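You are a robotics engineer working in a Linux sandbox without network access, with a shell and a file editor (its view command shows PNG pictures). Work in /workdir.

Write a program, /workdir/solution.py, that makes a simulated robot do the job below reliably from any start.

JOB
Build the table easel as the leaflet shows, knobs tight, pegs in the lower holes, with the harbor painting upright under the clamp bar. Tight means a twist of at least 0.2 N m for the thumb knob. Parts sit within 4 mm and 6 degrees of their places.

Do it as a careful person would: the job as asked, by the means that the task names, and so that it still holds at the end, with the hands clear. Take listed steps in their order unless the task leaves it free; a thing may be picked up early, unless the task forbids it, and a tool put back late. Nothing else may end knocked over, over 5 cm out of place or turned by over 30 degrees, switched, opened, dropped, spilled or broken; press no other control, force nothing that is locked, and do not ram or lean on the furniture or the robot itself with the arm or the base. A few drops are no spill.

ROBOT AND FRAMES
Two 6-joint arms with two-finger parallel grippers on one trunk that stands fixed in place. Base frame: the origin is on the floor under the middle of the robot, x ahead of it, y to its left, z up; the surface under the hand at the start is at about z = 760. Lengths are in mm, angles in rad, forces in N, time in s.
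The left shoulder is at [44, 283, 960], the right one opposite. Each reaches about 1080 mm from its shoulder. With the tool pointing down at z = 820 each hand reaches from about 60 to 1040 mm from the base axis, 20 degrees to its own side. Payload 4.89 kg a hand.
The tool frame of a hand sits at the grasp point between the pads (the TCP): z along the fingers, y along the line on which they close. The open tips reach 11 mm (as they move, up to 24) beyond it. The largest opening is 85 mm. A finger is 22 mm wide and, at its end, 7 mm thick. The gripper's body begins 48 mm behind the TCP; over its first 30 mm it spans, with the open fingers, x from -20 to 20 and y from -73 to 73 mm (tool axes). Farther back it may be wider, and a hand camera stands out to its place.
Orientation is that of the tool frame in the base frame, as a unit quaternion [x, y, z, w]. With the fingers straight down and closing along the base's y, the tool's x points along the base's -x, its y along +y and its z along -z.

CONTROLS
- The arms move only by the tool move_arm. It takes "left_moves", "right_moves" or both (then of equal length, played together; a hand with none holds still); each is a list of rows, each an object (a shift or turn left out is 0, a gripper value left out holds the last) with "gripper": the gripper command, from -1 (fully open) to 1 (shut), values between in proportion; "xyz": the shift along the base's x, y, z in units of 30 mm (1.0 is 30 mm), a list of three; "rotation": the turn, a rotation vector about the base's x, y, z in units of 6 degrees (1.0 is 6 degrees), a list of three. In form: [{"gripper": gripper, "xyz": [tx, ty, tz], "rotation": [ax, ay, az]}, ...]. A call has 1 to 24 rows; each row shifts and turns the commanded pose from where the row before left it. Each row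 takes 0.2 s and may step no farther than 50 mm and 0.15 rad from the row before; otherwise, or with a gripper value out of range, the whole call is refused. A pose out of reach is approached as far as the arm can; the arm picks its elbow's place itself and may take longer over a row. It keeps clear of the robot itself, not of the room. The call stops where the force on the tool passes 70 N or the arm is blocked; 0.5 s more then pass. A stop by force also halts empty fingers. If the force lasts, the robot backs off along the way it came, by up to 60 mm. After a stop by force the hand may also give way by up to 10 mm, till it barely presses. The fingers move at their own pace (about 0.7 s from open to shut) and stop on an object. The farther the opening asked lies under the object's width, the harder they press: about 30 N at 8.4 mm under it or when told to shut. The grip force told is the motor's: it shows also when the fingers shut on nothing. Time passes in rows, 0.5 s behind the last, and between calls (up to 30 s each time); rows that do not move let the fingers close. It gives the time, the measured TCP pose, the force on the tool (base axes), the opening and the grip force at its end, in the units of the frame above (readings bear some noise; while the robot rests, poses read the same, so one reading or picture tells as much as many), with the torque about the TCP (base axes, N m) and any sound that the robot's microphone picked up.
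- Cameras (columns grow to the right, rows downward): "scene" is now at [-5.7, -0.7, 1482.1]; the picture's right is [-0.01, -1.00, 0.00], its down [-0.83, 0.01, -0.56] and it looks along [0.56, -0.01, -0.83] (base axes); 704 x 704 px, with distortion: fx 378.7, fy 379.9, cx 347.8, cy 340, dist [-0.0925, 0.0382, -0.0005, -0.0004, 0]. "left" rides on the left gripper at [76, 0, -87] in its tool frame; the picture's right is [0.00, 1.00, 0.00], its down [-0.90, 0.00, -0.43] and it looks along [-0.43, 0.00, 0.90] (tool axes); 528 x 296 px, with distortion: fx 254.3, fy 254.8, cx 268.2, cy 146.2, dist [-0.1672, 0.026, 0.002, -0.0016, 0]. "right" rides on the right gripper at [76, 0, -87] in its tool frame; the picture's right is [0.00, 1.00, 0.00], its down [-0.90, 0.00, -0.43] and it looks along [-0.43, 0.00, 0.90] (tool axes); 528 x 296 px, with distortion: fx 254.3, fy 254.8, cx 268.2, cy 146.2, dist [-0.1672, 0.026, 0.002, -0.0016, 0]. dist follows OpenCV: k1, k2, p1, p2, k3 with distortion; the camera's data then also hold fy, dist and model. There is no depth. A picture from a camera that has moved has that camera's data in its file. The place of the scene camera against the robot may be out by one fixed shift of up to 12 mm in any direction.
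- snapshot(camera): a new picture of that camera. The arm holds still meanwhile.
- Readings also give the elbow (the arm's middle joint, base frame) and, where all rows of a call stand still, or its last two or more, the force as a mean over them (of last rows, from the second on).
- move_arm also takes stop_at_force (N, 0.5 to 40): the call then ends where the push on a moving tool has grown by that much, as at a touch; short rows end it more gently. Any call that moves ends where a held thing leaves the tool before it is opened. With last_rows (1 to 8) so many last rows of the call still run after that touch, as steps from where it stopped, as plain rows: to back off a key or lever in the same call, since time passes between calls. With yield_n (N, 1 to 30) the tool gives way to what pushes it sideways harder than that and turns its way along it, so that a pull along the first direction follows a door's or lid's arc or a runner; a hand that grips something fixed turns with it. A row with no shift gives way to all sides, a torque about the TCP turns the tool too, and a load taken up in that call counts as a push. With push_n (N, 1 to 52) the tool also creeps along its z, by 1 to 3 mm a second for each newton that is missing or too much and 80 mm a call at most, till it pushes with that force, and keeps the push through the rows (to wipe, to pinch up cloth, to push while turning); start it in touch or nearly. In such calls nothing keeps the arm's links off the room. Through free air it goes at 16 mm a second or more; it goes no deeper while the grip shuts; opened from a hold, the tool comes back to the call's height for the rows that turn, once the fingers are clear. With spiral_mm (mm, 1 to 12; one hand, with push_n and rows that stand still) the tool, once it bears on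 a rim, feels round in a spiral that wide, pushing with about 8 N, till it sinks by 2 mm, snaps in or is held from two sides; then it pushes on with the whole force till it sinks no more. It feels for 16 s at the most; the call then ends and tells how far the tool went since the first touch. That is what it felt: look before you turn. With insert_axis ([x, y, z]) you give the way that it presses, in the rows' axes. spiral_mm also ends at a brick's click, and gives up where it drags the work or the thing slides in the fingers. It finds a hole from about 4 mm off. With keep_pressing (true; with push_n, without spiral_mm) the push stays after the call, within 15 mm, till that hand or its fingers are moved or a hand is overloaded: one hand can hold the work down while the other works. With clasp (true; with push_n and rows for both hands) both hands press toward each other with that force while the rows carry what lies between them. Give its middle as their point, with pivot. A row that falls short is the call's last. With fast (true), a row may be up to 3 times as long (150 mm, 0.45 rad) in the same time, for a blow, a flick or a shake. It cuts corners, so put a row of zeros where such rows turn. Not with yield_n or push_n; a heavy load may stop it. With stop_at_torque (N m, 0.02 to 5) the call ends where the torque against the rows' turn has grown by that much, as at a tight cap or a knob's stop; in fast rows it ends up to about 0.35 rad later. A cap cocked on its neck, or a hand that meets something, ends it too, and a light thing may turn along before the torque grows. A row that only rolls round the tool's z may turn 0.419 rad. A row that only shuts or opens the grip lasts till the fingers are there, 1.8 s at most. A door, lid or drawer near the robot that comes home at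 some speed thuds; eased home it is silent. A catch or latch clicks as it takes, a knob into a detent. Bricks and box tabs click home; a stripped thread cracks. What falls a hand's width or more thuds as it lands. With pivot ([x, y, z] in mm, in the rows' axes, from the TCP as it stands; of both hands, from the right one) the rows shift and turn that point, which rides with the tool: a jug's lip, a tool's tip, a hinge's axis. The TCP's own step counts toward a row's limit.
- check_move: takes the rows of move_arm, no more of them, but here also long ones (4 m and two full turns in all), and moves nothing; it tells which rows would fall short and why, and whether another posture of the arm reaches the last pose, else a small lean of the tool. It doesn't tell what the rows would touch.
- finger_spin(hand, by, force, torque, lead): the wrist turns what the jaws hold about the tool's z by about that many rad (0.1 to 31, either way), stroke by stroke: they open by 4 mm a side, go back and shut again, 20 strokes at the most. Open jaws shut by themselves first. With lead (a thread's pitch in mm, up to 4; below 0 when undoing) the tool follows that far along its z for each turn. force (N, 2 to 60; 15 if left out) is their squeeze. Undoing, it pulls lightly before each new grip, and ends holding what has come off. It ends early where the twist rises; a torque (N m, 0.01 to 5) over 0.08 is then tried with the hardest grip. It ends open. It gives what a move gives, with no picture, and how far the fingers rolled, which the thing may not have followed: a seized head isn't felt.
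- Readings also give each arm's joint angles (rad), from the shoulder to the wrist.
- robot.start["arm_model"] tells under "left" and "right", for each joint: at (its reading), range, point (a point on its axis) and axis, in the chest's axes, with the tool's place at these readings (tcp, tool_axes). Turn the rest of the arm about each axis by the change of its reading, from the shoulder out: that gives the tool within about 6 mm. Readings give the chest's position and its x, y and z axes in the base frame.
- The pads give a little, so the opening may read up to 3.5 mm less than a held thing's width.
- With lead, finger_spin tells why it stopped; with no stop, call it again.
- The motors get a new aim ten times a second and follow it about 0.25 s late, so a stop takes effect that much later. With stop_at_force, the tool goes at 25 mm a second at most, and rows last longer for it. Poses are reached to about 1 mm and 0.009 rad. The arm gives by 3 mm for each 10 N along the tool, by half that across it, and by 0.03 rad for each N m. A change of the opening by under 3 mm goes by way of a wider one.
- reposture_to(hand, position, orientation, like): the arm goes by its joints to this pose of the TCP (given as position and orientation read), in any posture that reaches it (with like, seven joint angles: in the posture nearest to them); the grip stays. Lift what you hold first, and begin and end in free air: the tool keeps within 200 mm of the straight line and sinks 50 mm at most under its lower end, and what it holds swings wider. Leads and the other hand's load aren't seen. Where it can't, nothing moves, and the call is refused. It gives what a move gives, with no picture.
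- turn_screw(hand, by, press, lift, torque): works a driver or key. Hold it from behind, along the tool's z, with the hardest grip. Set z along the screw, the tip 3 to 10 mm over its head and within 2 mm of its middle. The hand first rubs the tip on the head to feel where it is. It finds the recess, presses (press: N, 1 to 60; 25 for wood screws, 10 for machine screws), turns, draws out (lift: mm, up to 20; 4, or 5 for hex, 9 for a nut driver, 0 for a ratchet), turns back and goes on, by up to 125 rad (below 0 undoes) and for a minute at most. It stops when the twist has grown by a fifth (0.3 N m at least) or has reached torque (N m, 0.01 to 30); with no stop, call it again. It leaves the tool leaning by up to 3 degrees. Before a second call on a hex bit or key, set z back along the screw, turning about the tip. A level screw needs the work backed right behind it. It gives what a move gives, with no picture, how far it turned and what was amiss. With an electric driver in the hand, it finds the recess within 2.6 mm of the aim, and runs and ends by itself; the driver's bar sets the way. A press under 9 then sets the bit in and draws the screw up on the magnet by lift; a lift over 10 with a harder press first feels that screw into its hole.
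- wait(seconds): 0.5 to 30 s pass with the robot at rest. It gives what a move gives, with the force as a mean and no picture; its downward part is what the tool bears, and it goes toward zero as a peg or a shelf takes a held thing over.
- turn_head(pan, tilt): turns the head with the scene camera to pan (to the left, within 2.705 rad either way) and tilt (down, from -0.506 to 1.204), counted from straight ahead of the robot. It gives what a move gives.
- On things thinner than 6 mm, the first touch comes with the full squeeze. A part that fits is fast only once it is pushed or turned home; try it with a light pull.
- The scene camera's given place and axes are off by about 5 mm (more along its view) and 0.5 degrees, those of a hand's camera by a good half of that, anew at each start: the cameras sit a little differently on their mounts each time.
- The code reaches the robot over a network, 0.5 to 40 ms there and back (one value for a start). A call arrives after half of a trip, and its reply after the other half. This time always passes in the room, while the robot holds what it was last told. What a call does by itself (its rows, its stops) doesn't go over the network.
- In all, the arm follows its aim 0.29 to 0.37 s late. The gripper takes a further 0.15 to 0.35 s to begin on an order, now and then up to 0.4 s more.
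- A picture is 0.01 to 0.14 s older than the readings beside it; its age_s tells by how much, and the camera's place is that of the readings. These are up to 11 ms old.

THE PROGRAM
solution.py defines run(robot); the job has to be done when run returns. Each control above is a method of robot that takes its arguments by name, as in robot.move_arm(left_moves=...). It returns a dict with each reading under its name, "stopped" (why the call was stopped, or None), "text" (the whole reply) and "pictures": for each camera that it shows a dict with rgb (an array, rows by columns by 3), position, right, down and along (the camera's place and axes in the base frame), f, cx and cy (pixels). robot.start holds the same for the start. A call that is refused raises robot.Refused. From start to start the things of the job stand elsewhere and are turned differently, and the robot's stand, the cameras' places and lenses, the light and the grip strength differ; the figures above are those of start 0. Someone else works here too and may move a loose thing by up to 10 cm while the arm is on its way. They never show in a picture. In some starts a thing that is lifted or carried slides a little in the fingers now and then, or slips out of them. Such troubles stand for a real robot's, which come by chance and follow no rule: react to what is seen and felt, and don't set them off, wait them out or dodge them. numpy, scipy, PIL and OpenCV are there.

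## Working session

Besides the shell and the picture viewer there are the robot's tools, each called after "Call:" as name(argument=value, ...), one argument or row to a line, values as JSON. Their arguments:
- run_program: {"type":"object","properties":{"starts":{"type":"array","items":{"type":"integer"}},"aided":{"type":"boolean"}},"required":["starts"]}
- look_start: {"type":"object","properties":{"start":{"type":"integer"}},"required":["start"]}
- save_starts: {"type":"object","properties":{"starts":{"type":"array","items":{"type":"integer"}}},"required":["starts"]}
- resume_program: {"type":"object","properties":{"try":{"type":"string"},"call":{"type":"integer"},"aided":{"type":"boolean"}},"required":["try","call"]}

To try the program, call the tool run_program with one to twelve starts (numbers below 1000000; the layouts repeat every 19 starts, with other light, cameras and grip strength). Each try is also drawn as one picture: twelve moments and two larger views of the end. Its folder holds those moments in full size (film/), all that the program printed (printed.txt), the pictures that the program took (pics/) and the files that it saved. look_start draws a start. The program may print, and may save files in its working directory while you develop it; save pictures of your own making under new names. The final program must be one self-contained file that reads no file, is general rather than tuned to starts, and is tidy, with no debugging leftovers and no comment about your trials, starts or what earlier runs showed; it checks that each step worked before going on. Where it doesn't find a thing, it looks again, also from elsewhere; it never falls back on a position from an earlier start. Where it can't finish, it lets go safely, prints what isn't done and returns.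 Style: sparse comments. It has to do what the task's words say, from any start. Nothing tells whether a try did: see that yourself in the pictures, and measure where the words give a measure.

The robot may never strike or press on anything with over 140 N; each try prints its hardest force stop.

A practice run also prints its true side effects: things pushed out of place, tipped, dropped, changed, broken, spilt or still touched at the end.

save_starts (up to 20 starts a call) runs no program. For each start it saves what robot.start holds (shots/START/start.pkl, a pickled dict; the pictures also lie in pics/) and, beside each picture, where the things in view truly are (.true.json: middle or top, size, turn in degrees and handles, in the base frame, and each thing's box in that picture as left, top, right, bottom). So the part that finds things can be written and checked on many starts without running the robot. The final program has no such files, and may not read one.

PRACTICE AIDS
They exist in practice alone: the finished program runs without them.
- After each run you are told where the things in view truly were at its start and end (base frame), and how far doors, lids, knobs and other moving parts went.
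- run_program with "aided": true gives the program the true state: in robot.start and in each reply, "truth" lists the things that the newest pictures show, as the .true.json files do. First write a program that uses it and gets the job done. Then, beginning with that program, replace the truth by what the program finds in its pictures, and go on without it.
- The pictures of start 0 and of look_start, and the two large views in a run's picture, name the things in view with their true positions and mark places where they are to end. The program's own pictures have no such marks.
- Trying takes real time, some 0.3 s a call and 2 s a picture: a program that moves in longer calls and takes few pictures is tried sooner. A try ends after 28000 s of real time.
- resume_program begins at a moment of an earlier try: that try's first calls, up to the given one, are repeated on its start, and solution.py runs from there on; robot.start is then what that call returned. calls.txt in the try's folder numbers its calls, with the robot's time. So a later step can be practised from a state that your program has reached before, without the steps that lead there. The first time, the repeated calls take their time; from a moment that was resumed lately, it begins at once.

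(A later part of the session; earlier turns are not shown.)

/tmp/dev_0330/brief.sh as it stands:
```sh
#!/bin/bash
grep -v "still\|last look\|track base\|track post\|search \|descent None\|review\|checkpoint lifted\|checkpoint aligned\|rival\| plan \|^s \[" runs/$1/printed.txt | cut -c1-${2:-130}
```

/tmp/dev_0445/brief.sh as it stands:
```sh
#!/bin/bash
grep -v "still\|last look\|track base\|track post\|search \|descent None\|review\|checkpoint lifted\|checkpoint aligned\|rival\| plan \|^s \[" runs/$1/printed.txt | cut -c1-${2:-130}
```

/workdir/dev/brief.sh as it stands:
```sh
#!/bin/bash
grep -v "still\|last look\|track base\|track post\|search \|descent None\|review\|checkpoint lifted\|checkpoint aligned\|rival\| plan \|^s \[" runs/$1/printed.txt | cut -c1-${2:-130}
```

Call:
run_program(
  starts=[14,15,7,6],
)

```text
start 14: the program ran to its end; ended at 3701 s after 1467 calls; force stops 0; side effects: none; picture: runs/016_start14/film.png
truly, at the start (base frame, mm): easel base middle [722.0, 106.0, 779.0], turned -89.0 degrees; socket rail middle [828.0, 491.0, 796.0], turned 94.0 degrees; easel post middle [630.0, 426.0, 783.0], turned -86.0 degrees; stop peg middle [671.0, -264.0, 775.0], turned -90.0 degrees; easel post middle [684.0, 429.0, 783.0], turned -86.0 degrees; stop peg middle [671.0, -314.0, 775.0], turned -90.0 degrees; easel ledge middle [743.0, 433.0, 787.0], turned -86.0 degrees; harbor painting middle [786.0, -150.0, 782.0], turned -90.0 degrees; clamp bar middle [839.0, -386.0, 772.0], turned -22.0 degrees; top rail middle [593.0, -207.0, 775.0], turned -94.0 degrees; thumb knob middle [676.0, -102.0, 778.0], turned 154.0 degrees; thumb knob middle [803.0, -298.0, 778.0], turned -172.0 degrees; easel knob board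 middle [728.0, -200.0, 770.0], turned -90.0 degrees; easel post board middle [721.0, 431.0, 768.0], turned -86.0 degrees; empty half pan middle [945.0, -385.0, 767.0], turned -108.0 degrees
truly, at the end (base frame, mm): easel base middle [721.0, 106.0, 779.0], turned -89.0 degrees; socket rail middle [721.0, 106.0, 808.0], turned -89.0 degrees; easel post middle [824.0, 164.0, 864.0], turned 4.0 degrees; stop peg middle [671.0, -264.0, 775.0], turned -90.0 degrees; easel post middle [746.0, 61.0, 912.0], turned 0.0 degrees; stop peg middle [729.0, 60.0, 860.0], turned -90.0 degrees; easel ledge middle [743.0, 433.0, 787.0], turned -86.0 degrees; harbor painting middle [786.0, -150.0, 782.0], turned -90.0 degrees; clamp bar middle [839.0, -386.0, 772.0], turned -22.0 degrees; top rail middle [593.0, -207.0, 775.0], turned -94.0 degrees; thumb knob middle [719.0, 211.0, 802.0], turned 14.0 degrees; thumb knob middle [722.0, 1.0, 802.0], turned -141.0 degrees; easel leaflet middle [973.0, 100.0, 895.0], turned -90.0 degrees; easel knob board middle [728.0, -200.0, 770.0], turned -90.0 degrees; easel post board middle [721.0, 431.0, 768.0], turned -86.0 degrees
truly, parts that move: watercolour set lid turns from 0 (shut) to 184 (open) degrees: -0 at the start, -0 to -0 on the way, -0 at the end
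 -5.8 -0.8] r=[-0.3  0.1  0.1]
[1380 3475s] track base sup 0.68 weak 0.62 len 2166 d=[ 1.4  1.  -0.5] r=[-0.1  0.1  0.3]
[1388 3496s] track base sup 0.68 weak 0.65 len 416 d=[-1.7 -0.9  0.5] r=[-0.   0.  -0.4]
[1388 3496s] track post sup 0.66 weak 0.55 len 534 d=[ 0.2 -0.   0.2] r=[ 0.  -0.1 -0.1]
[1388 3496s] track post sup 0.12 weak 0.09 len 940 d=[ 5.4 -6.2 -1. ] r=[-0.2 -0.   0.1]
[1397 3520s] track base sup 0.69 weak 0.62 len 2173 d=[ 1.6  0.8 -0.7] r=[ 0.1 -0.1  0.4]
[1405 3541s] track base sup 0.68 weak 0.64 len 417 d=[-1.1 -0.6  0.3] r=[-0.   0.  -0.2]
[1405 3541s] track post sup 0.65 weak 0.54 len 528 d=[-0.4 -0.2 -0.2] r=[-0.1  0.  -0.1]
[1405 3541s] track post sup 0.10 weak 0.08 len 937 d=[ 5.2 -6.1 -0.8] r=[-0.3  0.   0.1]
[1414 3565s] track base sup 0.68 weak 0.61 len 2185 d=[ 1.1  0.7 -0.2] r=[ 0.  -0.   0.2]
Trying again: the place for the clamp bar is not to be seen.
[1415 3566s] == checkpoint trouble
[1423 3586s] track base sup 0.67 weak 0.63 len 408 d=[-1.3 -0.9  0.5] r=[-0.   0.  -0.3]
[1423 3586s] track post sup 0.65 weak 0.52 len 518 d=[ 0.2  0.  -0.1] r=[-0.  0. -0.]
[1423 3586s] track post sup 0.11 weak 0.08 len 939 d=[ 4.5 -5.7 -0.4] r=[-0.3  0.1  0.1]
[1432 3610s] track base sup 0.68 weak 0.63 len 2176 d=[ 1.4  1.  -0.5] r=[-0.   0.   0.3]
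[1440 3631s] track base sup 0.67 weak 0.63 len 415 d=[-1.5 -0.8  0.3] r=[-0.   0.  -0.4]
[1440 3631s] track post sup 0.64 weak 0.52 len 519 d=[0.4 0.1 0.3] r=[ 0.  -0.1 -0. ]
[1440 3631s] track post sup 0.11 weak 0.08 len 935 d=[ 4.1 -6.  -1. ] r=[-0.2  0.   0.2]
[1449 3655s] track base sup 0.68 weak 0.60 len 2175 d=[ 1.7  0.9 -0.2] r=[ 0.  -0.   0.4]
[1457 3675s] track base sup 0.67 weak 0.62 len 423 d=[-1.7 -1.1  0.5] r=[-0.   0.  -0.3]
[1457 3675s] track post sup 0.63 weak 0.50 len 518 d=[-0.2 -0.2 -0.2] r=[ 0.   0.1 -0. ]
[1457 3675s] track post sup 0.11 weak 0.08 len 937 d=[ 5.1 -5.1 -1. ] r=[-0.1 -0.2  0.1]
[1466 3699s] track base sup 0.68 weak 0.61 len 2176 d=[ 1.4  1.  -0.4] r=[-0.  -0.   0.3]
Trying again: the place for the clamp bar is not to be seen.
[1466 3699s] GAVE UP the clamp bar is not in its place
Traceback (most recent call last):
  File "solution.py", line 2612, in run
    _run(robot)
  File "solution.py", line 2416, in run
    checkpoint(cell, joint.part.name)
  File "solution.py", line 2565, in checkpoint
    cell.call("wait", seconds=0.5)
  File "solution.py", line 2557, in call
    raise RuntimeError("dev time limit")
RuntimeError: dev time limit

[1467 3701s] cpu 483.38

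start 15: the program ran to its end; ended at 3459 s after 1342 calls; force stops 0; side effects: none; picture: runs/016_start15/film.png
truly, at the start (base frame, mm): easel base middle [723.0, 49.0, 779.0], turned -5.0 degrees; socket rail middle [807.0, 363.0, 796.0], turned -91.0 degrees; easel post middle [632.0, 314.0, 781.0], turned 90.0 degrees; stop peg middle [671.0, -314.0, 775.0], turned -90.0 degrees; easel post middle [579.0, 302.0, 767.0], turned -91.0 degrees; stop peg middle [671.0, -364.0, 775.0], turned -90.0 degrees; easel ledge middle [740.0, 364.0, 787.0], turned -91.0 degrees; harbor painting middle [786.0, -200.0, 782.0], turned -90.0 degrees; clamp bar middle [692.0, -200.0, 780.0], turned -90.0 degrees; top rail middle [633.0, -200.0, 787.0], turned -90.0 degrees; thumb knob middle [794.0, -439.0, 770.0], turned 140.0 degrees; thumb knob middle [626.0, -427.0, 770.0], turned -111.0 degrees; easel post board middle [718.0, 364.0, 768.0], turned -91.0 degrees; easel knob board middle [728.0, -250.0, 770.0], turned -90.0 degrees
truly, at the end (base frame, mm): easel base middle [785.0, 76.0, 781.0], turned -97.0 degrees; socket rail middle [785.0, 76.0, 809.0], turned -97.0 degrees; easel post middle [803.0, 28.0, 913.0], turned -10.0 degrees; stop peg middle [785.0, 31.0, 861.0], turned 111.0 degrees; easel post middle [814.0, 117.0, 914.0], turned -10.0 degrees; stop peg middle [796.0, 119.0, 861.0], turned -95.0 degrees; easel ledge middle [794.0, 75.0, 879.0], turned -97.0 degrees; harbor painting middle [804.0, 75.0, 934.0], turned -97.0 degrees; clamp bar middle [892.0, 68.0, 782.0], turned -97.0 degrees; top rail middle [833.0, 67.0, 1027.0], turned -97.0 degrees; thumb knob middle [772.0, -29.0, 803.0], turned 49.0 degrees; thumb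 knob middle [799.0, 180.0, 804.0], turned 154.0 degrees; easel post board middle [718.0, 364.0, 768.0], turned -91.0 degrees; easel knob board middle [728.0, -250.0, 770.0], turned -90.0 degrees
truly, parts that move: watercolour set lid turns from 0 (shut) to 184 (open) degrees: -0 at the start, -0 to -0 on the way, -0 at the end
18.8   0.   26.7] r=[  0. 130.   0.]
[1289 3365s] last look top rail sup 0.78 weak 0.70 len 177 d=[-0.  -0.  -0.2] r=[-0.1  0.2  0. ]
[1293 3369s] last look top rail sup 0.72 weak 0.55 len 221 d=[ 0.3  0.  -0. ] r=[-0. -0. -0.]
[1295 3374s] descent None [1.12 0.34]
[1299 3379s] shut 27.90 28 [0.2 0.6 2. ]
[1302 3383s] == checkpoint lifted top rail
[1309 3397s] grip top rail sup 0.79 weak 0.74 len 633 d=[-0.1 -0.6 -0.9] r=[-0.  -0.4 -0.7]
[1309 3397s] still post sup 0.65 weak 0.62 len 281 d=[-0.6 -0.1 -0.3] r=[0. 0. 0.]
[1309 3397s] still post sup 0.82 weak 0.74 len 270 d=[-0.1  0.  -0. ] r=[-0. -0.  0.]
[1309 3397s] align 0.95 [ 0.5  -0.8  41.65] 0.80
[1315 3403s] grip top rail sup 0.82 weak 0.77 len 577 d=[ 0.3 -0.  -0.1] r=[-0.1  0.1 -0.2]
[1315 3403s] still post sup 0.81 weak 0.68 len 332 d=[-0.1  0.1 -0.5] r=[ 0.  0. -0.]
[1315 3403s] still post sup 0.76 weak 0.72 len 121 d=[ 0.1 -0.1 -0.3] r=[-0. -0.  0.]
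[1315 3403s] align 0.47 [ 0.14 -0.32  9.51] 0.35
[1316 3405s] == checkpoint aligned top rail
[1320 3411s] enter None [ 0.77 -0.21 -7.66] [-0.2 -0.1  0.1] [ 0.03 -0.02 -0.02]
[1321 3415s] home stopped [ 1.95 -1.19  0.52] [0.3 0.2 1. ] [ 0.02  0.01 -0.02]
[1329 3421s] seat top rail sup 0.79 weak 0.72 len 475 d=[ 0.4 -0.6  0.8] r=[-0.5  0.   0.2]
[1329 3421s] result [ 0.42 -0.65  0.83] 0.54
[1330 3422s] == checkpoint end
[1340 3450s] track base sup 0.59 weak 0.48 len 1590 d=[-0.1  0.4 -0.7] r=[-0.  0.  0.]
[1340 3450s] review socket rail sup 0.56 weak 0.52 len 563 d=[ 0.6  1.  -0. ] r=[ 0.  -0.1  0.2]
[1340 3450s] review knob sup 0.71 weak 0.59 len 151 d=[ 1.3  0.5 -0.5] r=[-0. -0. -0.]
[1340 3450s] review knob sup 0.77 weak 0.76 len 197 d=[2.1 0.9 0.2] r=[-0.  0. -0.]
[1340 3450s] review post sup 0.70 weak 0.70 len 195 d=[1.6 0.7 0. ] r=[-0.  -0.1  0. ]
[1340 3450s] review post sup 0.73 weak 0.73 len 173 d=[-0.   0.7  0. ] r=[-0.   0.1  0. ]
[1340 3450s] review peg sup 0.50 weak 0.50 len 29 d=[ 0.8  0.2 -0.2] r=[-0.  0.  0.]
[1340 3450s] review peg sup 0.75 weak 0.73 len 59 d=[ 0.4  0.4 -0. ] r=[ 0. -0.  0.]
[1340 3450s] review ledge sup 0.83 weak 0.73 len 653 d=[-2.   0.4 -0.4] r=[ 0.  -0.  -0.1]
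[1340 3450s] review painting sup 0.53 weak 0.49 len 1129 d=[-0.5 -0.2 -1.5] r=[ 0.  -0.1  0.1]
[1340 3450s] review clamp bar sup 0.62 weak 0.62 len 242 d=[-2.3  3.   1.1] r=[ 0.   0.1 -0.2]
[1340 3450s] review top rail sup 0.80 weak 0.73 len 280 d=[1.2 0.  0.7] r=[-0.1 -0.1 -0.1]
[1341 3453s] == checkpoint trouble
The easel is built.
[1342 3459s] cpu 836.06

start 7: the program ran to its end; ended at 3705 s after 1498 calls; force stops 0; side effects: easel peg0 on the floor; picture: runs/016_start7/film.png
truly, at the start (base frame, mm): easel base middle [712.0, 66.0, 779.0], turned -176.0 degrees; socket rail middle [812.0, 347.0, 796.0], turned -95.0 degrees; easel post middle [605.0, 366.0, 776.0], turned -100.0 degrees; stop peg middle [671.0, -314.0, 775.0], turned -90.0 degrees; easel post middle [686.0, 358.0, 783.0], turned -95.0 degrees; stop peg middle [671.0, -364.0, 775.0], turned -90.0 degrees; easel ledge middle [746.0, 353.0, 787.0], turned -95.0 degrees; harbor painting middle [786.0, -200.0, 782.0], turned -90.0 degrees; clamp bar middle [692.0, -200.0, 780.0], turned -90.0 degrees; top rail middle [633.0, -200.0, 787.0], turned -90.0 degrees; thumb knob middle [705.0, -70.0, 770.0], turned -53.0 degrees; thumb knob middle [760.0, -384.0, 778.0], turned 83.0 degrees; easel post board middle [724.0, 355.0, 768.0], turned -95.0 degrees; easel knob board middle [728.0, -250.0, 770.0], turned -90.0 degrees; easel leaflet middle [972.0, 50.0, 895.0], turned -90.0 degrees
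truly, at the end (base frame, mm): easel base middle [708.0, 50.0, 779.0], turned -90.0 degrees; socket rail middle [709.0, 50.0, 808.0], turned -90.0 degrees; easel post middle [732.0, 95.0, 912.0], turned 0.0 degrees; stop peg middle [250.0, 114.0, 8.0], turned 70.0 degrees; easel post middle [732.0, 6.0, 912.0], turned 2.0 degrees; stop peg middle [715.0, 5.0, 860.0], turned -87.0 degrees; easel ledge middle [716.0, 51.0, 873.0], turned -89.0 degrees; harbor painting middle [726.0, 54.0, 928.0], turned -89.0 degrees; clamp bar middle [691.0, -233.0, 780.0], turned -99.0 degrees; top rail middle [633.0, -223.0, 787.0], turned -99.0 degrees; thumb knob middle [708.0, 155.0, 802.0], turned 42.0 degrees; thumb knob middle [707.0, -55.0, 802.0], turned -179.0 degrees; easel knob board middle [717.0, -290.0, 770.0], turned -99.0 degrees; watercolour set lid middle [984.0, -325.0, 779.0], turned to -0.0 degrees (shut 0.0, open 184.0); pocket watercolour set middle [985.0, -325.0, 768.0], turned -86.0 degrees; easel leaflet middle [978.0, 54.0, 895.0], turned -88.0 degrees
truly, parts that move: watercolour set lid turns from 0 (shut) to 184 (open) degrees: -0 at the start, -0 to -0 on the way, -0 at the end
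[1434 3562s] result [-2.86  0.01 -3.37] 0.91
[1443 3582s] track base sup 0.67 weak 0.63 len 797 d=[-0.  -0.2 -0.2] r=[-0.   0.   0.1]
[1443 3582s] seat painting sup 0.62 weak 0.41 len 1753 d=[-2.  -6.6 -1.6] r=[ 1.  -0.3  6.5]
[1443 3582s] result [-2.04 -0.19 -6.8 ] 6.56
[1444 3584s] == checkpoint trouble
[1450 3599s] last look painting sup 0.88 weak 0.86 len 351 d=[-0.2 -0.1  0.5] r=[-1.1 -0.7  0.2]
[1454 3603s] last look painting sup 0.90 weak 0.82 len 535 d=[-0. -0. -0.] r=[-0.   0.2 -0. ]
[1456 3607s] descent None [1.28 0.17]
[1458 3610s] shut 4.00 4 [-2.   0.3 -0.4]
[1459 3611s] home None [-2.68 -1.38 -6.6 ] [-0.1  0.5  2.1] [-0.02  0.05  0.07]
[1467 3619s] seat painting sup 0.83 weak 0.39 len 502 d=[-2.2  3.5 -0.8] r=[-0.6 -0.6 -0.5]
[1467 3619s] result [-2.16  1.64  3.15] 0.99
[1476 3639s] track base sup 0.68 weak 0.62 len 812 d=[ 0.1  0.1 -0.1] r=[-0.  0. -0.]
[1476 3639s] seat painting sup 0.62 weak 0.40 len 1752 d=[-2.8 -6.4 -1.7] r=[ 1.1 -0.3  6.6]
[1476 3639s] result [-2.75  0.02 -6.65] 6.72
[1476 3639s] GAVE UP the painting is not in its place
[1477 3640s] == checkpoint clamp bar
[1486 3668s] track base sup 0.79 weak 0.79 len 913 d=[-1.2 -1.7  0.3] r=[ 0.  -0.  -0.2]
[1486 3668s] track post sup 0.65 weak 0.63 len 184 d=[0.4 0.9 0.9] r=[ 0.1 -0.  -0. ]
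[1486 3668s] track post sup 0.76 weak 0.62 len 200 d=[-0.4  0.9  0.4] r=[0.1 0.  0.1]
[1493 3684s] track clamp bar sup 0.31 weak 0.07 len 1498 d=[1.3 3.4 0.6] r=[-0.1 -0.4 -8.9]
[1493 3684s] rival clamp bar sup 0.35 weak 0.07 len 1482 d=[ 0.1 -7.   0.1] r=[ -1.7 -29.8 168.4] -56.34 14.35
, in inspect
    self.refind(part)
  File "solution.py", line 1589, in refind
    views += self.sweep(arm, 30 * (stage - 1)) if stage else self.look(arm, [part], place, 320, 200, count)
  File "solution.py", line 1525, in look
    if arm.travel_to_any(self.viewpoints(arm, parts, focus, distance, radius, eyes, normal=normal)):
  File "solution.py", line 1277, in travel_to_any
    self.follow(legs, goal)
  File "solution.py", line 1292, in follow
    stopped = self.play(poses[1:])
  File "solution.py", line 2463, in play
    return _play(arm, poses, **options)
  File "solution.py", line 1157, in play
    stopped = self.command(rows, **options)
  File "solution.py", line 1143, in command
    stopped = self.cell.call("move_arm", **{self.name + "_moves": rows}, **options)["stopped"]
  File "solution.py", line 2557, in call
    raise RuntimeError("dev time limit")
RuntimeError: dev time limit

[1498 3705s] cpu 801.81

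start 6: the program ran to its end; ended at 3701 s after 1240 calls; force stops 0; side effects: none; picture: runs/016_start6/film.png
truly, at the start (base frame, mm): easel base middle [705.0, 100.0, 779.0], turned -90.0 degrees; socket rail middle [758.0, 398.0, 796.0], turned -88.0 degrees; easel post middle [577.0, 391.0, 783.0], turned -88.0 degrees; stop peg middle [621.0, -264.0, 775.0], turned -90.0 degrees; easel post middle [631.0, 393.0, 783.0], turned -88.0 degrees; stop peg middle [621.0, -314.0, 775.0], turned -90.0 degrees; easel ledge middle [691.0, 396.0, 787.0], turned -88.0 degrees; harbor painting middle [736.0, -150.0, 782.0], turned -90.0 degrees; clamp bar middle [642.0, -150.0, 780.0], turned -90.0 degrees; top rail middle [632.0, -382.0, 771.0], turned -176.0 degrees; thumb knob middle [579.0, -187.0, 778.0], turned -175.0 degrees; thumb knob middle [552.0, -23.0, 770.0], turned -84.0 degrees; easel knob board middle [678.0, -200.0, 770.0], turned -90.0 degrees; easel post board middle [669.0, 395.0, 768.0], turned -88.0 degrees; easel leaflet middle [922.0, 100.0, 895.0], turned -90.0 degrees
truly, at the end (base frame, mm): easel base middle [704.0, 100.0, 779.0], turned -90.0 degrees; socket rail middle [704.0, 99.0, 808.0], turned -90.0 degrees; easel post middle [796.0, 269.0, 768.0], turned -83.0 degrees; stop peg middle [712.0, 54.0, 860.0], turned -93.0 degrees; easel post middle [728.0, 54.0, 912.0], turned 0.0 degrees; stop peg middle [662.0, -355.0, 768.0], turned 108.0 degrees; easel ledge middle [759.0, 209.0, 798.0], turned 138.0 degrees; harbor painting middle [736.0, -150.0, 782.0], turned -90.0 degrees; clamp bar middle [643.0, -150.0, 780.0], turned -90.0 degrees; top rail middle [632.0, -382.0, 771.0], turned -176.0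 degrees; thumb knob middle [704.0, -5.0, 802.0], turned -179.0 degrees; thumb knob middle [705.0, 205.0, 802.0], turned -144.0 degrees; easel post board middle [652.0, 386.0, 768.0], turned -91.0 degrees; easel leaflet middle [932.0, 100.0, 895.0], turned -91.0 degrees; flower palette middle [1067.0, 517.0, 770.0], turned -90.0 degrees; easel knob board middle [678.0, -200.0, 770.0], turned -90.0 degrees
truly, parts that move: watercolour set lid turns from 0 (shut) to 184 (open) degrees: -0 at the start, -0 to -0 on the way, -0 at the end
3484s] align 0.24 [ 0.01 -0.05  8.55] 0.21
[1164 3486s] == checkpoint aligned ledge
[1167 3492s] enter None [ 0.61  0.03 -5.96] [-0.1 -0.7 -0.6] [0.04 0.04 0.02]
[1171 3507s] home stopped [-0.31 -1.9   3.37] [ 3.1 -2.1  1.8] [-0.08 -0.14  0.06]
[1173 3510s] home stopped [-0.27 -2.26  2.33] [0.6 0.9 0.7] [ 0.03 -0.05  0.06]
[1181 3517s] seat ledge sup 0.23 weak 0.11 len 436 d=[-4.2 -2.1 -5.7] r=[-0.5  1.   2.5]
[1190 3544s] track base sup 0.67 weak 0.53 len 1094 d=[ 1.2 -0.   0.2] r=[-0.  -0.  -0.3]
[1190 3544s] seat ledge sup 0.18 weak 0.14 len 900 d=[ -2.1  -1.1 156.8] r=[-0.4 -0.   0.1]
[1191 3548s] == checkpoint trouble
[1194 3549s] seat ledge sup 0.20 weak 0.19 len 580 d=[-7.4 -1.6  2.3] r=[-0.6  2.4 -2.5]
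[1201 3568s] track base sup 0.59 weak 0.44 len 1947 d=[-0.2 -0.3 -0.2] r=[ 0.   0.  -0.1]
[1201 3568s] seat ledge sup 0.11 weak 0.09 len 320 d=[ -1.    2.6 164.7] r=[ 0.8  0.2 -0.4]
[1209 3594s] track base sup 0.63 weak 0.53 len 1281 d=[-0.4  0.1  0.2] r=[-0.  0.  0.]
[1209 3594s] track post sup 0.75 weak 0.73 len 587 d=[-0.9 -1.3 -1.3] r=[-0.6 -0.4  0. ]
[1209 3594s] track post sup 0.54 weak 0.43 len 704 d=[-0.9 -2.2  0.3] r=[-0.2  0.4  0. ]
[1233 3651s] views ledge sup 0.16 weak 0.10 len 1515 d=[ 0.8 -0.1  1.1] r=[ 1.3 -0.2  0.1]
[1233 3651s] refind ledge sup 0.55 weak 0.41 len 345 d=[-256.5  206.2   23.9] r=[68.1 67.7 70.7] 76.13
[1233 3651s] refind ledge sup 0.78 weak 0.77 len 2524 d=[ -0.4 -16.5  24. ] r=[ 10.   14.2 137.9] 1639.12
[1233 3651s] refind ledge sup 0.77 weak 0.76 len 2622 d=[ -0.4 -16.5  24. ] r=[ 10.   14.1 137.9] 1667.51
unt
    _mount(cell, joint)
  File "solution.py", line 2317, in mount
    if attempt_joint(cell, joint):
  File "solution.py", line 2307, in attempt_joint
    felt = attach(cell, joint, fetch(cell, part, joint.path()))
  File "solution.py", line 2492, in fetch
    return _fetch(cell, part, path)
  File "solution.py", line 1936, in fetch
    cell.inspect(part)
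  File "solution.py", line 1600, in inspect
    self.refind(part)
  File "solution.py", line 1593, in refind
    if self.examine(part):
  File "solution.py", line 1548, in examine
    views = self.look(arm, [part], part.middle, 165 + size / 5, size, 3 if part.shape is KNOB else 2)
  File "solution.py", line 1526, in look
    views += self.snap(arm)
  File "solution.py", line 1424, in snap
    self.call("wait", seconds=0.5)
  File "solution.py", line 2557, in call
    raise RuntimeError("dev time limit")
RuntimeError: dev time limit

[1240 3700s] cpu 1385.31
```

```bash
cd /workdir; dev/brief.sh 016_start14 140 | grep -v "grip \| align " | sed -n 1,125p
```

```text
[48 99s] layout [14]
[49 130s] == checkpoint socket rail
[63 160s] track socket rail sup 0.77 weak 0.74 len 2270 d=[-0.1  0.2 -0.4] r=[ 0.3 -0.  -0. ]
[77 180s] shut 30.30 30 [0.2 0.5 0.6]
[81 187s] INJECTED DROP socket rail [820.1 455.3 889.9] r=[ 3.7  0.1 76.5]
Trying again: injected.
[84 191s] == checkpoint trouble
[115 264s] views socket rail sup 0.08 weak 0.06 len 3197 d=[-0.   0.2  0.4] r=[ 0.5  0.8 -0.2]
[115 264s] refind socket rail sup 0.77 weak 0.72 len 3937 d=[11.2 38.9 19. ] r=[ 0.4  0.3 78.7] 2344.45
[115 264s] refind socket rail sup 0.77 weak 0.72 len 3937 d=[11.2 38.9 19. ] r=[ 0.4  0.3 78.7] 2345.77
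[115 264s] refind socket rail sup 0.77 weak 0.72 len 3936 d=[11.2 38.9 19. ] r=[ 0.4  0.3 78.7] 2348.22
[124 317s] track socket rail sup 0.76 weak 0.75 len 2008 d=[-0.1 -0.2 -0.4] r=[-0.  -0.1  0.1]
[139 340s] shut 29.90 30 [ 0.1 -0.1 -0.4]
[158 373s] enter stopped [ 0.95 -0.24  0.26] [ 0.3 -0.4 -1.8] [ 0.    0.02 -0.04]
[161 377s] enter stopped [ 0.16  0.07 -0.14] [-0.1  0.6 -1. ] [ 0.05  0.   -0.01]
[167 384s] enter stopped [2.16 1.04 1.12] [-0.5  0.9 -2. ] [-0.01  0.   -0.03]
[173 392s] enter stopped [-0.33  1.02 -0.15] [-0.2  0.4 -1.3] [ 0.   -0.06  0.  ]
[176 397s] enter None [-0.54  0.48 -6.82] [-2.  -0.7 -1. ] [-0.06  0.08 -0.17]
[178 401s] home stopped [-1.04  0.21  1.09] [ 0.1 -0.4 -0.2] [ 0.03  0.04 -0.01]
[186 408s] seat socket rail sup 0.61 weak 0.53 len 968 d=[-0.2  0.6  0.3] r=[0.3 0.  0.4]
[186 408s] result [-0.17  0.61  0.33] 0.49
[187 410s] == checkpoint knob
[206 455s] track knob sup 0.73 weak 0.71 len 573 d=[-0.3 -0.7  0.2] r=[-2.5  2.1 -0.4]
[222 486s] shut 27.00 26 [-0.7  1.1  0.7]
[243 524s] touch stopped [ 0.22 -0.22  6.38] [-1.  -0.3 -3.7]
[245 529s] pull 6.09 [1.46 0.45 6.1 ] [-1.1 -0.2  0.9] [ 0.02 -0.04  0.01]
[248 596s] spin None : 15.533 [720.  210.4 827.4] 4.40
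[249 661s] spin None : 15.708 [719.6 210.  825.1] 2.10
[250 698s] spin the twist at the wrist rose to the torque asked for : 4.939
[254 700s] seat knob sup 0.74 weak 0.69 len 167 d=[-0.3 -1.4  1.3] r=[-0. -0. -0.]
[254 700s] result [-0.33 -1.39  1.27] 0.02
[255 702s] == checkpoint knob
[272 744s] track knob sup 0.70 weak 0.66 len 566 d=[ 0.1 -0.8  0.1] r=[-2.2 -0.1  1. ]
[287 770s] shut 27.30 26 [ 0.4 -0.2  2.1]
[306 805s] touch stopped [-0.19 -0.31  5.15] [ 0.  -0.8  1.3]
[308 810s] pull 4.46 [1.49 0.59 4.45] [-0.6 -2.2  0.1] [-0.23  0.05 -0.01]
[314 881s] spin None : 17.104 [722.3   1.1 826.5] 2.75
[315 946s] spin None : 15.708 [722.5   0.7 825.8] 2.05
[316 981s] spin the twist at the wrist rose to the torque asked for : 3.508
[320 984s] seat knob sup 0.72 weak 0.60 len 163 d=[-0.  -2.  -1.1] r=[ 0. -0.  0.]
[320 984s] result [-0.03 -2.01 -1.05] 0.02
[321 985s] == checkpoint post
[329 1005s] track socket rail sup 0.58 weak 0.52 len 846 d=[ 0.1 -0.2 -0.7] r=[ 0.2  0.1 -0.2]
[351 1045s] shut 21.80 22 [1.  0.1 0.1]
[375 1083s] enter stopped [ 1.88  0.08 -4.44] [-0.3 -1.  -0.3] [-0.07 -0.05 -0.02]
[380 1091s] enter None [ 1.5  -0.19 -6.8 ] [-0.4 -2.6  0.6] [-0.34 -0.03  0.02]
[382 1098s] home stopped [ 1.11  1.37 -0.77] [ 2.4 -1.2  0.5] [-0.21 -0.16 -0.02]
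[390 1104s] seat post sup 0.82 weak 0.65 len 862 d=[ 1.5 -0.4 -0.5] r=[-1.1  0.  -0.1]
[390 1104s] result [ 1.46 -0.36 -0.49] 1.06
[391 1106s] == checkpoint post
[399 1127s] track socket rail sup 0.51 weak 0.46 len 790 d=[1.4 0.6 0.2] r=[ 0.1 -0.1 -0.3]
[419 1166s] shut 21.90 22 [ 0.  -0.4  0.6]
[426 1184s] INJECTED DROP post [734.3 153.1 871. ] r=[ -8.7   8.5 -89. ]
Trying again: injected.
[429 1188s] == checkpoint trouble
[432 1189s] seat post sup 0.16 weak 0.07 len 616 d=[-2.4 -0.1 25. ] r=[-0.1  0.1 -0. ]
[440 1209s] seat post sup 0.16 weak 0.06 len 473 d=[-2.5 -1.9 27.5] r=[ 0.1 -0.2 -0.1]
[446 1219s] track socket rail sup 0.38 weak 0.34 len 818 d=[0.1 0.1 0.6] r=[ 0.1 -0.   0. ]
[460 1254s] track socket rail sup 0.36 weak 0.28 len 801 d=[ 0.3 -0.   0.1] r=[-0.1  0.2 -0. ]
[474 1288s] track socket rail sup 0.37 weak 0.28 len 799 d=[ 0.4 -0.1  0.2] r=[-0.   0.2  0. ]
Trying again: the place for the post is not to be seen.
[482 1306s] == checkpoint trouble
[485 1307s] seat post sup 0.05 weak 0.04 len 139 d=[ 0.2  0.1 30. ] r=[-0.  0.  0.]
[492 1325s] seat post sup 0.18 weak 0.07 len 533 d=[-0.6  0.5  5. ] r=[ 0.1 -0.1 -0. ]
[498 1336s] track socket rail sup 0.36 weak 0.25 len 807 d=[ 0.3 -0.1  0.2] r=[-0.1  0.2  0. ]
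[512 1370s] track socket rail sup 0.36 weak 0.27 len 800 d=[ 0.2 -0.   0.3] r=[-0.1  0.2  0. ]
[526 1404s] track socket rail sup 0.37 weak 0.30 len 801 d=[0.3 0.  0.2] r=[-0.   0.2  0. ]
Trying again: the place for the post is not to be seen.
[534 1422s] == checkpoint trouble
[537 1423s] seat post sup 0.06 weak 0.05 len 138 d=[ 0.3  0.8 24.9] r=[-0.  0. -0.]
[544 1441s] seat post sup 0.20 weak 0.10 len 535 d=[-0.9  0.3  0. ] r=[-0.3 -0.   0. ]
[550 1452s] track socket rail sup 0.37 weak 0.27 len 806 d=[ 0.2 -0.1  0.2] r=[-0.1  0.1  0. ]
[564 1486s] track socket rail sup 0.35 weak 0.24 len 806 d=[ 0.2 -0.1  0.3] r=[-0.1  0.2 -0. ]
[578 1521s] track socket rail sup 0.35 weak 0.26 len 811 d=[ 0.1 -0.   0.3] r=[-0.   0.1  0. ]
Trying again: the place for the post is not to be seen.
[585 1537s] GAVE UP the post is not in its place
[586 1539s] == checkpoint peg
[600 1573s] track peg sup 0.74 weak 0.59 len 341 d=[ 0.1 -0.1  0.3] r=[ 1.7 -0.6 -0.9]
[616 1603s] shut 14.70 15 [ 0.6 -1.4  0.6]
[636 1634s] enter stopped [ 0.22 -0.59 -3.37] [ 0.  -0.4  0.3] [ 0.03 -0.01  0.  ]
[642 1642s] enter stopped [ 0.23 -0.3  -3.57] [ 0.3 -1.1 -1.9] [ 0.03 -0.03 -0.01]
[648 1651s] enter stopped [ 1.07  1.47 -2.72] [-0.5  0.1 -0.7] [-0.01  0.01 -0.02]
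[654 1659s] enter stopped [ 0.12  0.25 -2.33] [-0.7 -0.3  0. ] [-0.02  0.   -0.03]
[660 1667s] enter stopped [ 0.04 -0.34 -2.65] [-0.7 -0.7 -0.2] [-0.03 -0.01 -0.06]
[666 1675s] enter stopped [-0.31 -0.92 -2.57] [-0.1  0.5 -0.1] [-0.02 -0.04  0.  ]
[670 1681s] enter stopped [ 0.12 -0.36 -3.07] [-0.9 -0.7  0.5] [ 0.   -0.05  0.01]
[673 1687s] enter None [ 1.33 -0.44 -6.8 ] [0.2 0.1 0.6] [-0.02 -0.03 -0.01]
[675 1691s] home stopped [ 1.48 -0.47 -0.2 ] [-0.4  1.1  0.8] [ 0.02  0.02 -0.01]
[683 1698s] seat peg sup 0.58 weak 0.53 len 201 d=[ 1.1  0.2 -1.1] r=[ 1.5 -0.1 -0. ]
[683 1698s] result [ 1.13 -1.14 -0.2 ] 1.46
[684 1700s] == checkpoint peg
Trying again: the place for the peg is not to be seen.
[737 1833s] == checkpoint trouble
Trying again: the place for the peg is not to be seen.
[789 1966s] == checkpoint trouble
Trying again: the place for the peg is not to be seen.
[841 2099s] == checkpoint trouble
Trying again: the place for the peg is not to be seen.
[892 2232s] GAVE UP the peg is not in its place
[893 2233s] == checkpoint ledge
Trying again: the place for the ledge is not to be seen.
[936 2334s] == checkpoint trouble
Trying again: the place for the ledge is not to be seen.
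[979 2437s] == checkpoint trouble
Trying again: the place for the ledge is not to be seen.
[1022 2539s] == checkpoint trouble
Trying again: the place for the ledge is not to be seen.
[1064 2640s] GAVE UP the ledge is not in its place
[1065 2641s] == checkpoint painting
Trying again: the place for the painting is not to be seen.
[1111 2769s] == checkpoint trouble
Trying again: the place for the painting is not to be seen.
[1159 2899s] == checkpoint trouble
Trying again: the place for the painting is not to be seen.
[1209 3031s] == checkpoint trouble
Trying again: the place for the painting is not to be seen.
[1258 3162s] GAVE UP the painting is not in its place
[1259 3163s] == checkpoint clamp bar
Trying again: the place for the clamp bar is not to be seen.
[1311 3297s] == checkpoint trouble
Trying again: the place for the clamp bar is not to be seen.
[1363 3431s] == checkpoint trouble
Trying again: the place for the clamp bar is not to be seen.
[1415 3566s] == checkpoint trouble
Trying again: the place for the clamp bar is not to be seen.
```

```bash
cd /workdir && wc -l dev/p*.py && cat dev/brief.sh && ls runs | tail -12
```

```text
   171 dev/p1_geom.py
   126 dev/p2_kin.py
   209 dev/p3_view.py
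   249 dev/p4_shape.py
   310 dev/p5_fit.py
   267 dev/p6_arm.py
   268 dev/p7_cell.py
   456 dev/p8_grasp.py
   370 dev/p9_job.py
  2426 total
#!/bin/bash
grep -v "still\|last look\|track base\|track post\|search \|descent None\|review\|checkpoint lifted\|checkpoint aligned\|rival\| plan \|^s \[" runs/$1/printed.txt | cut -c1-${2:-130}
013_start22
013_start32
013_start35
014_start35
015_start27
015_start31
015_start33
015_start37
016_start14
016_start15
016_start6
016_start7
```

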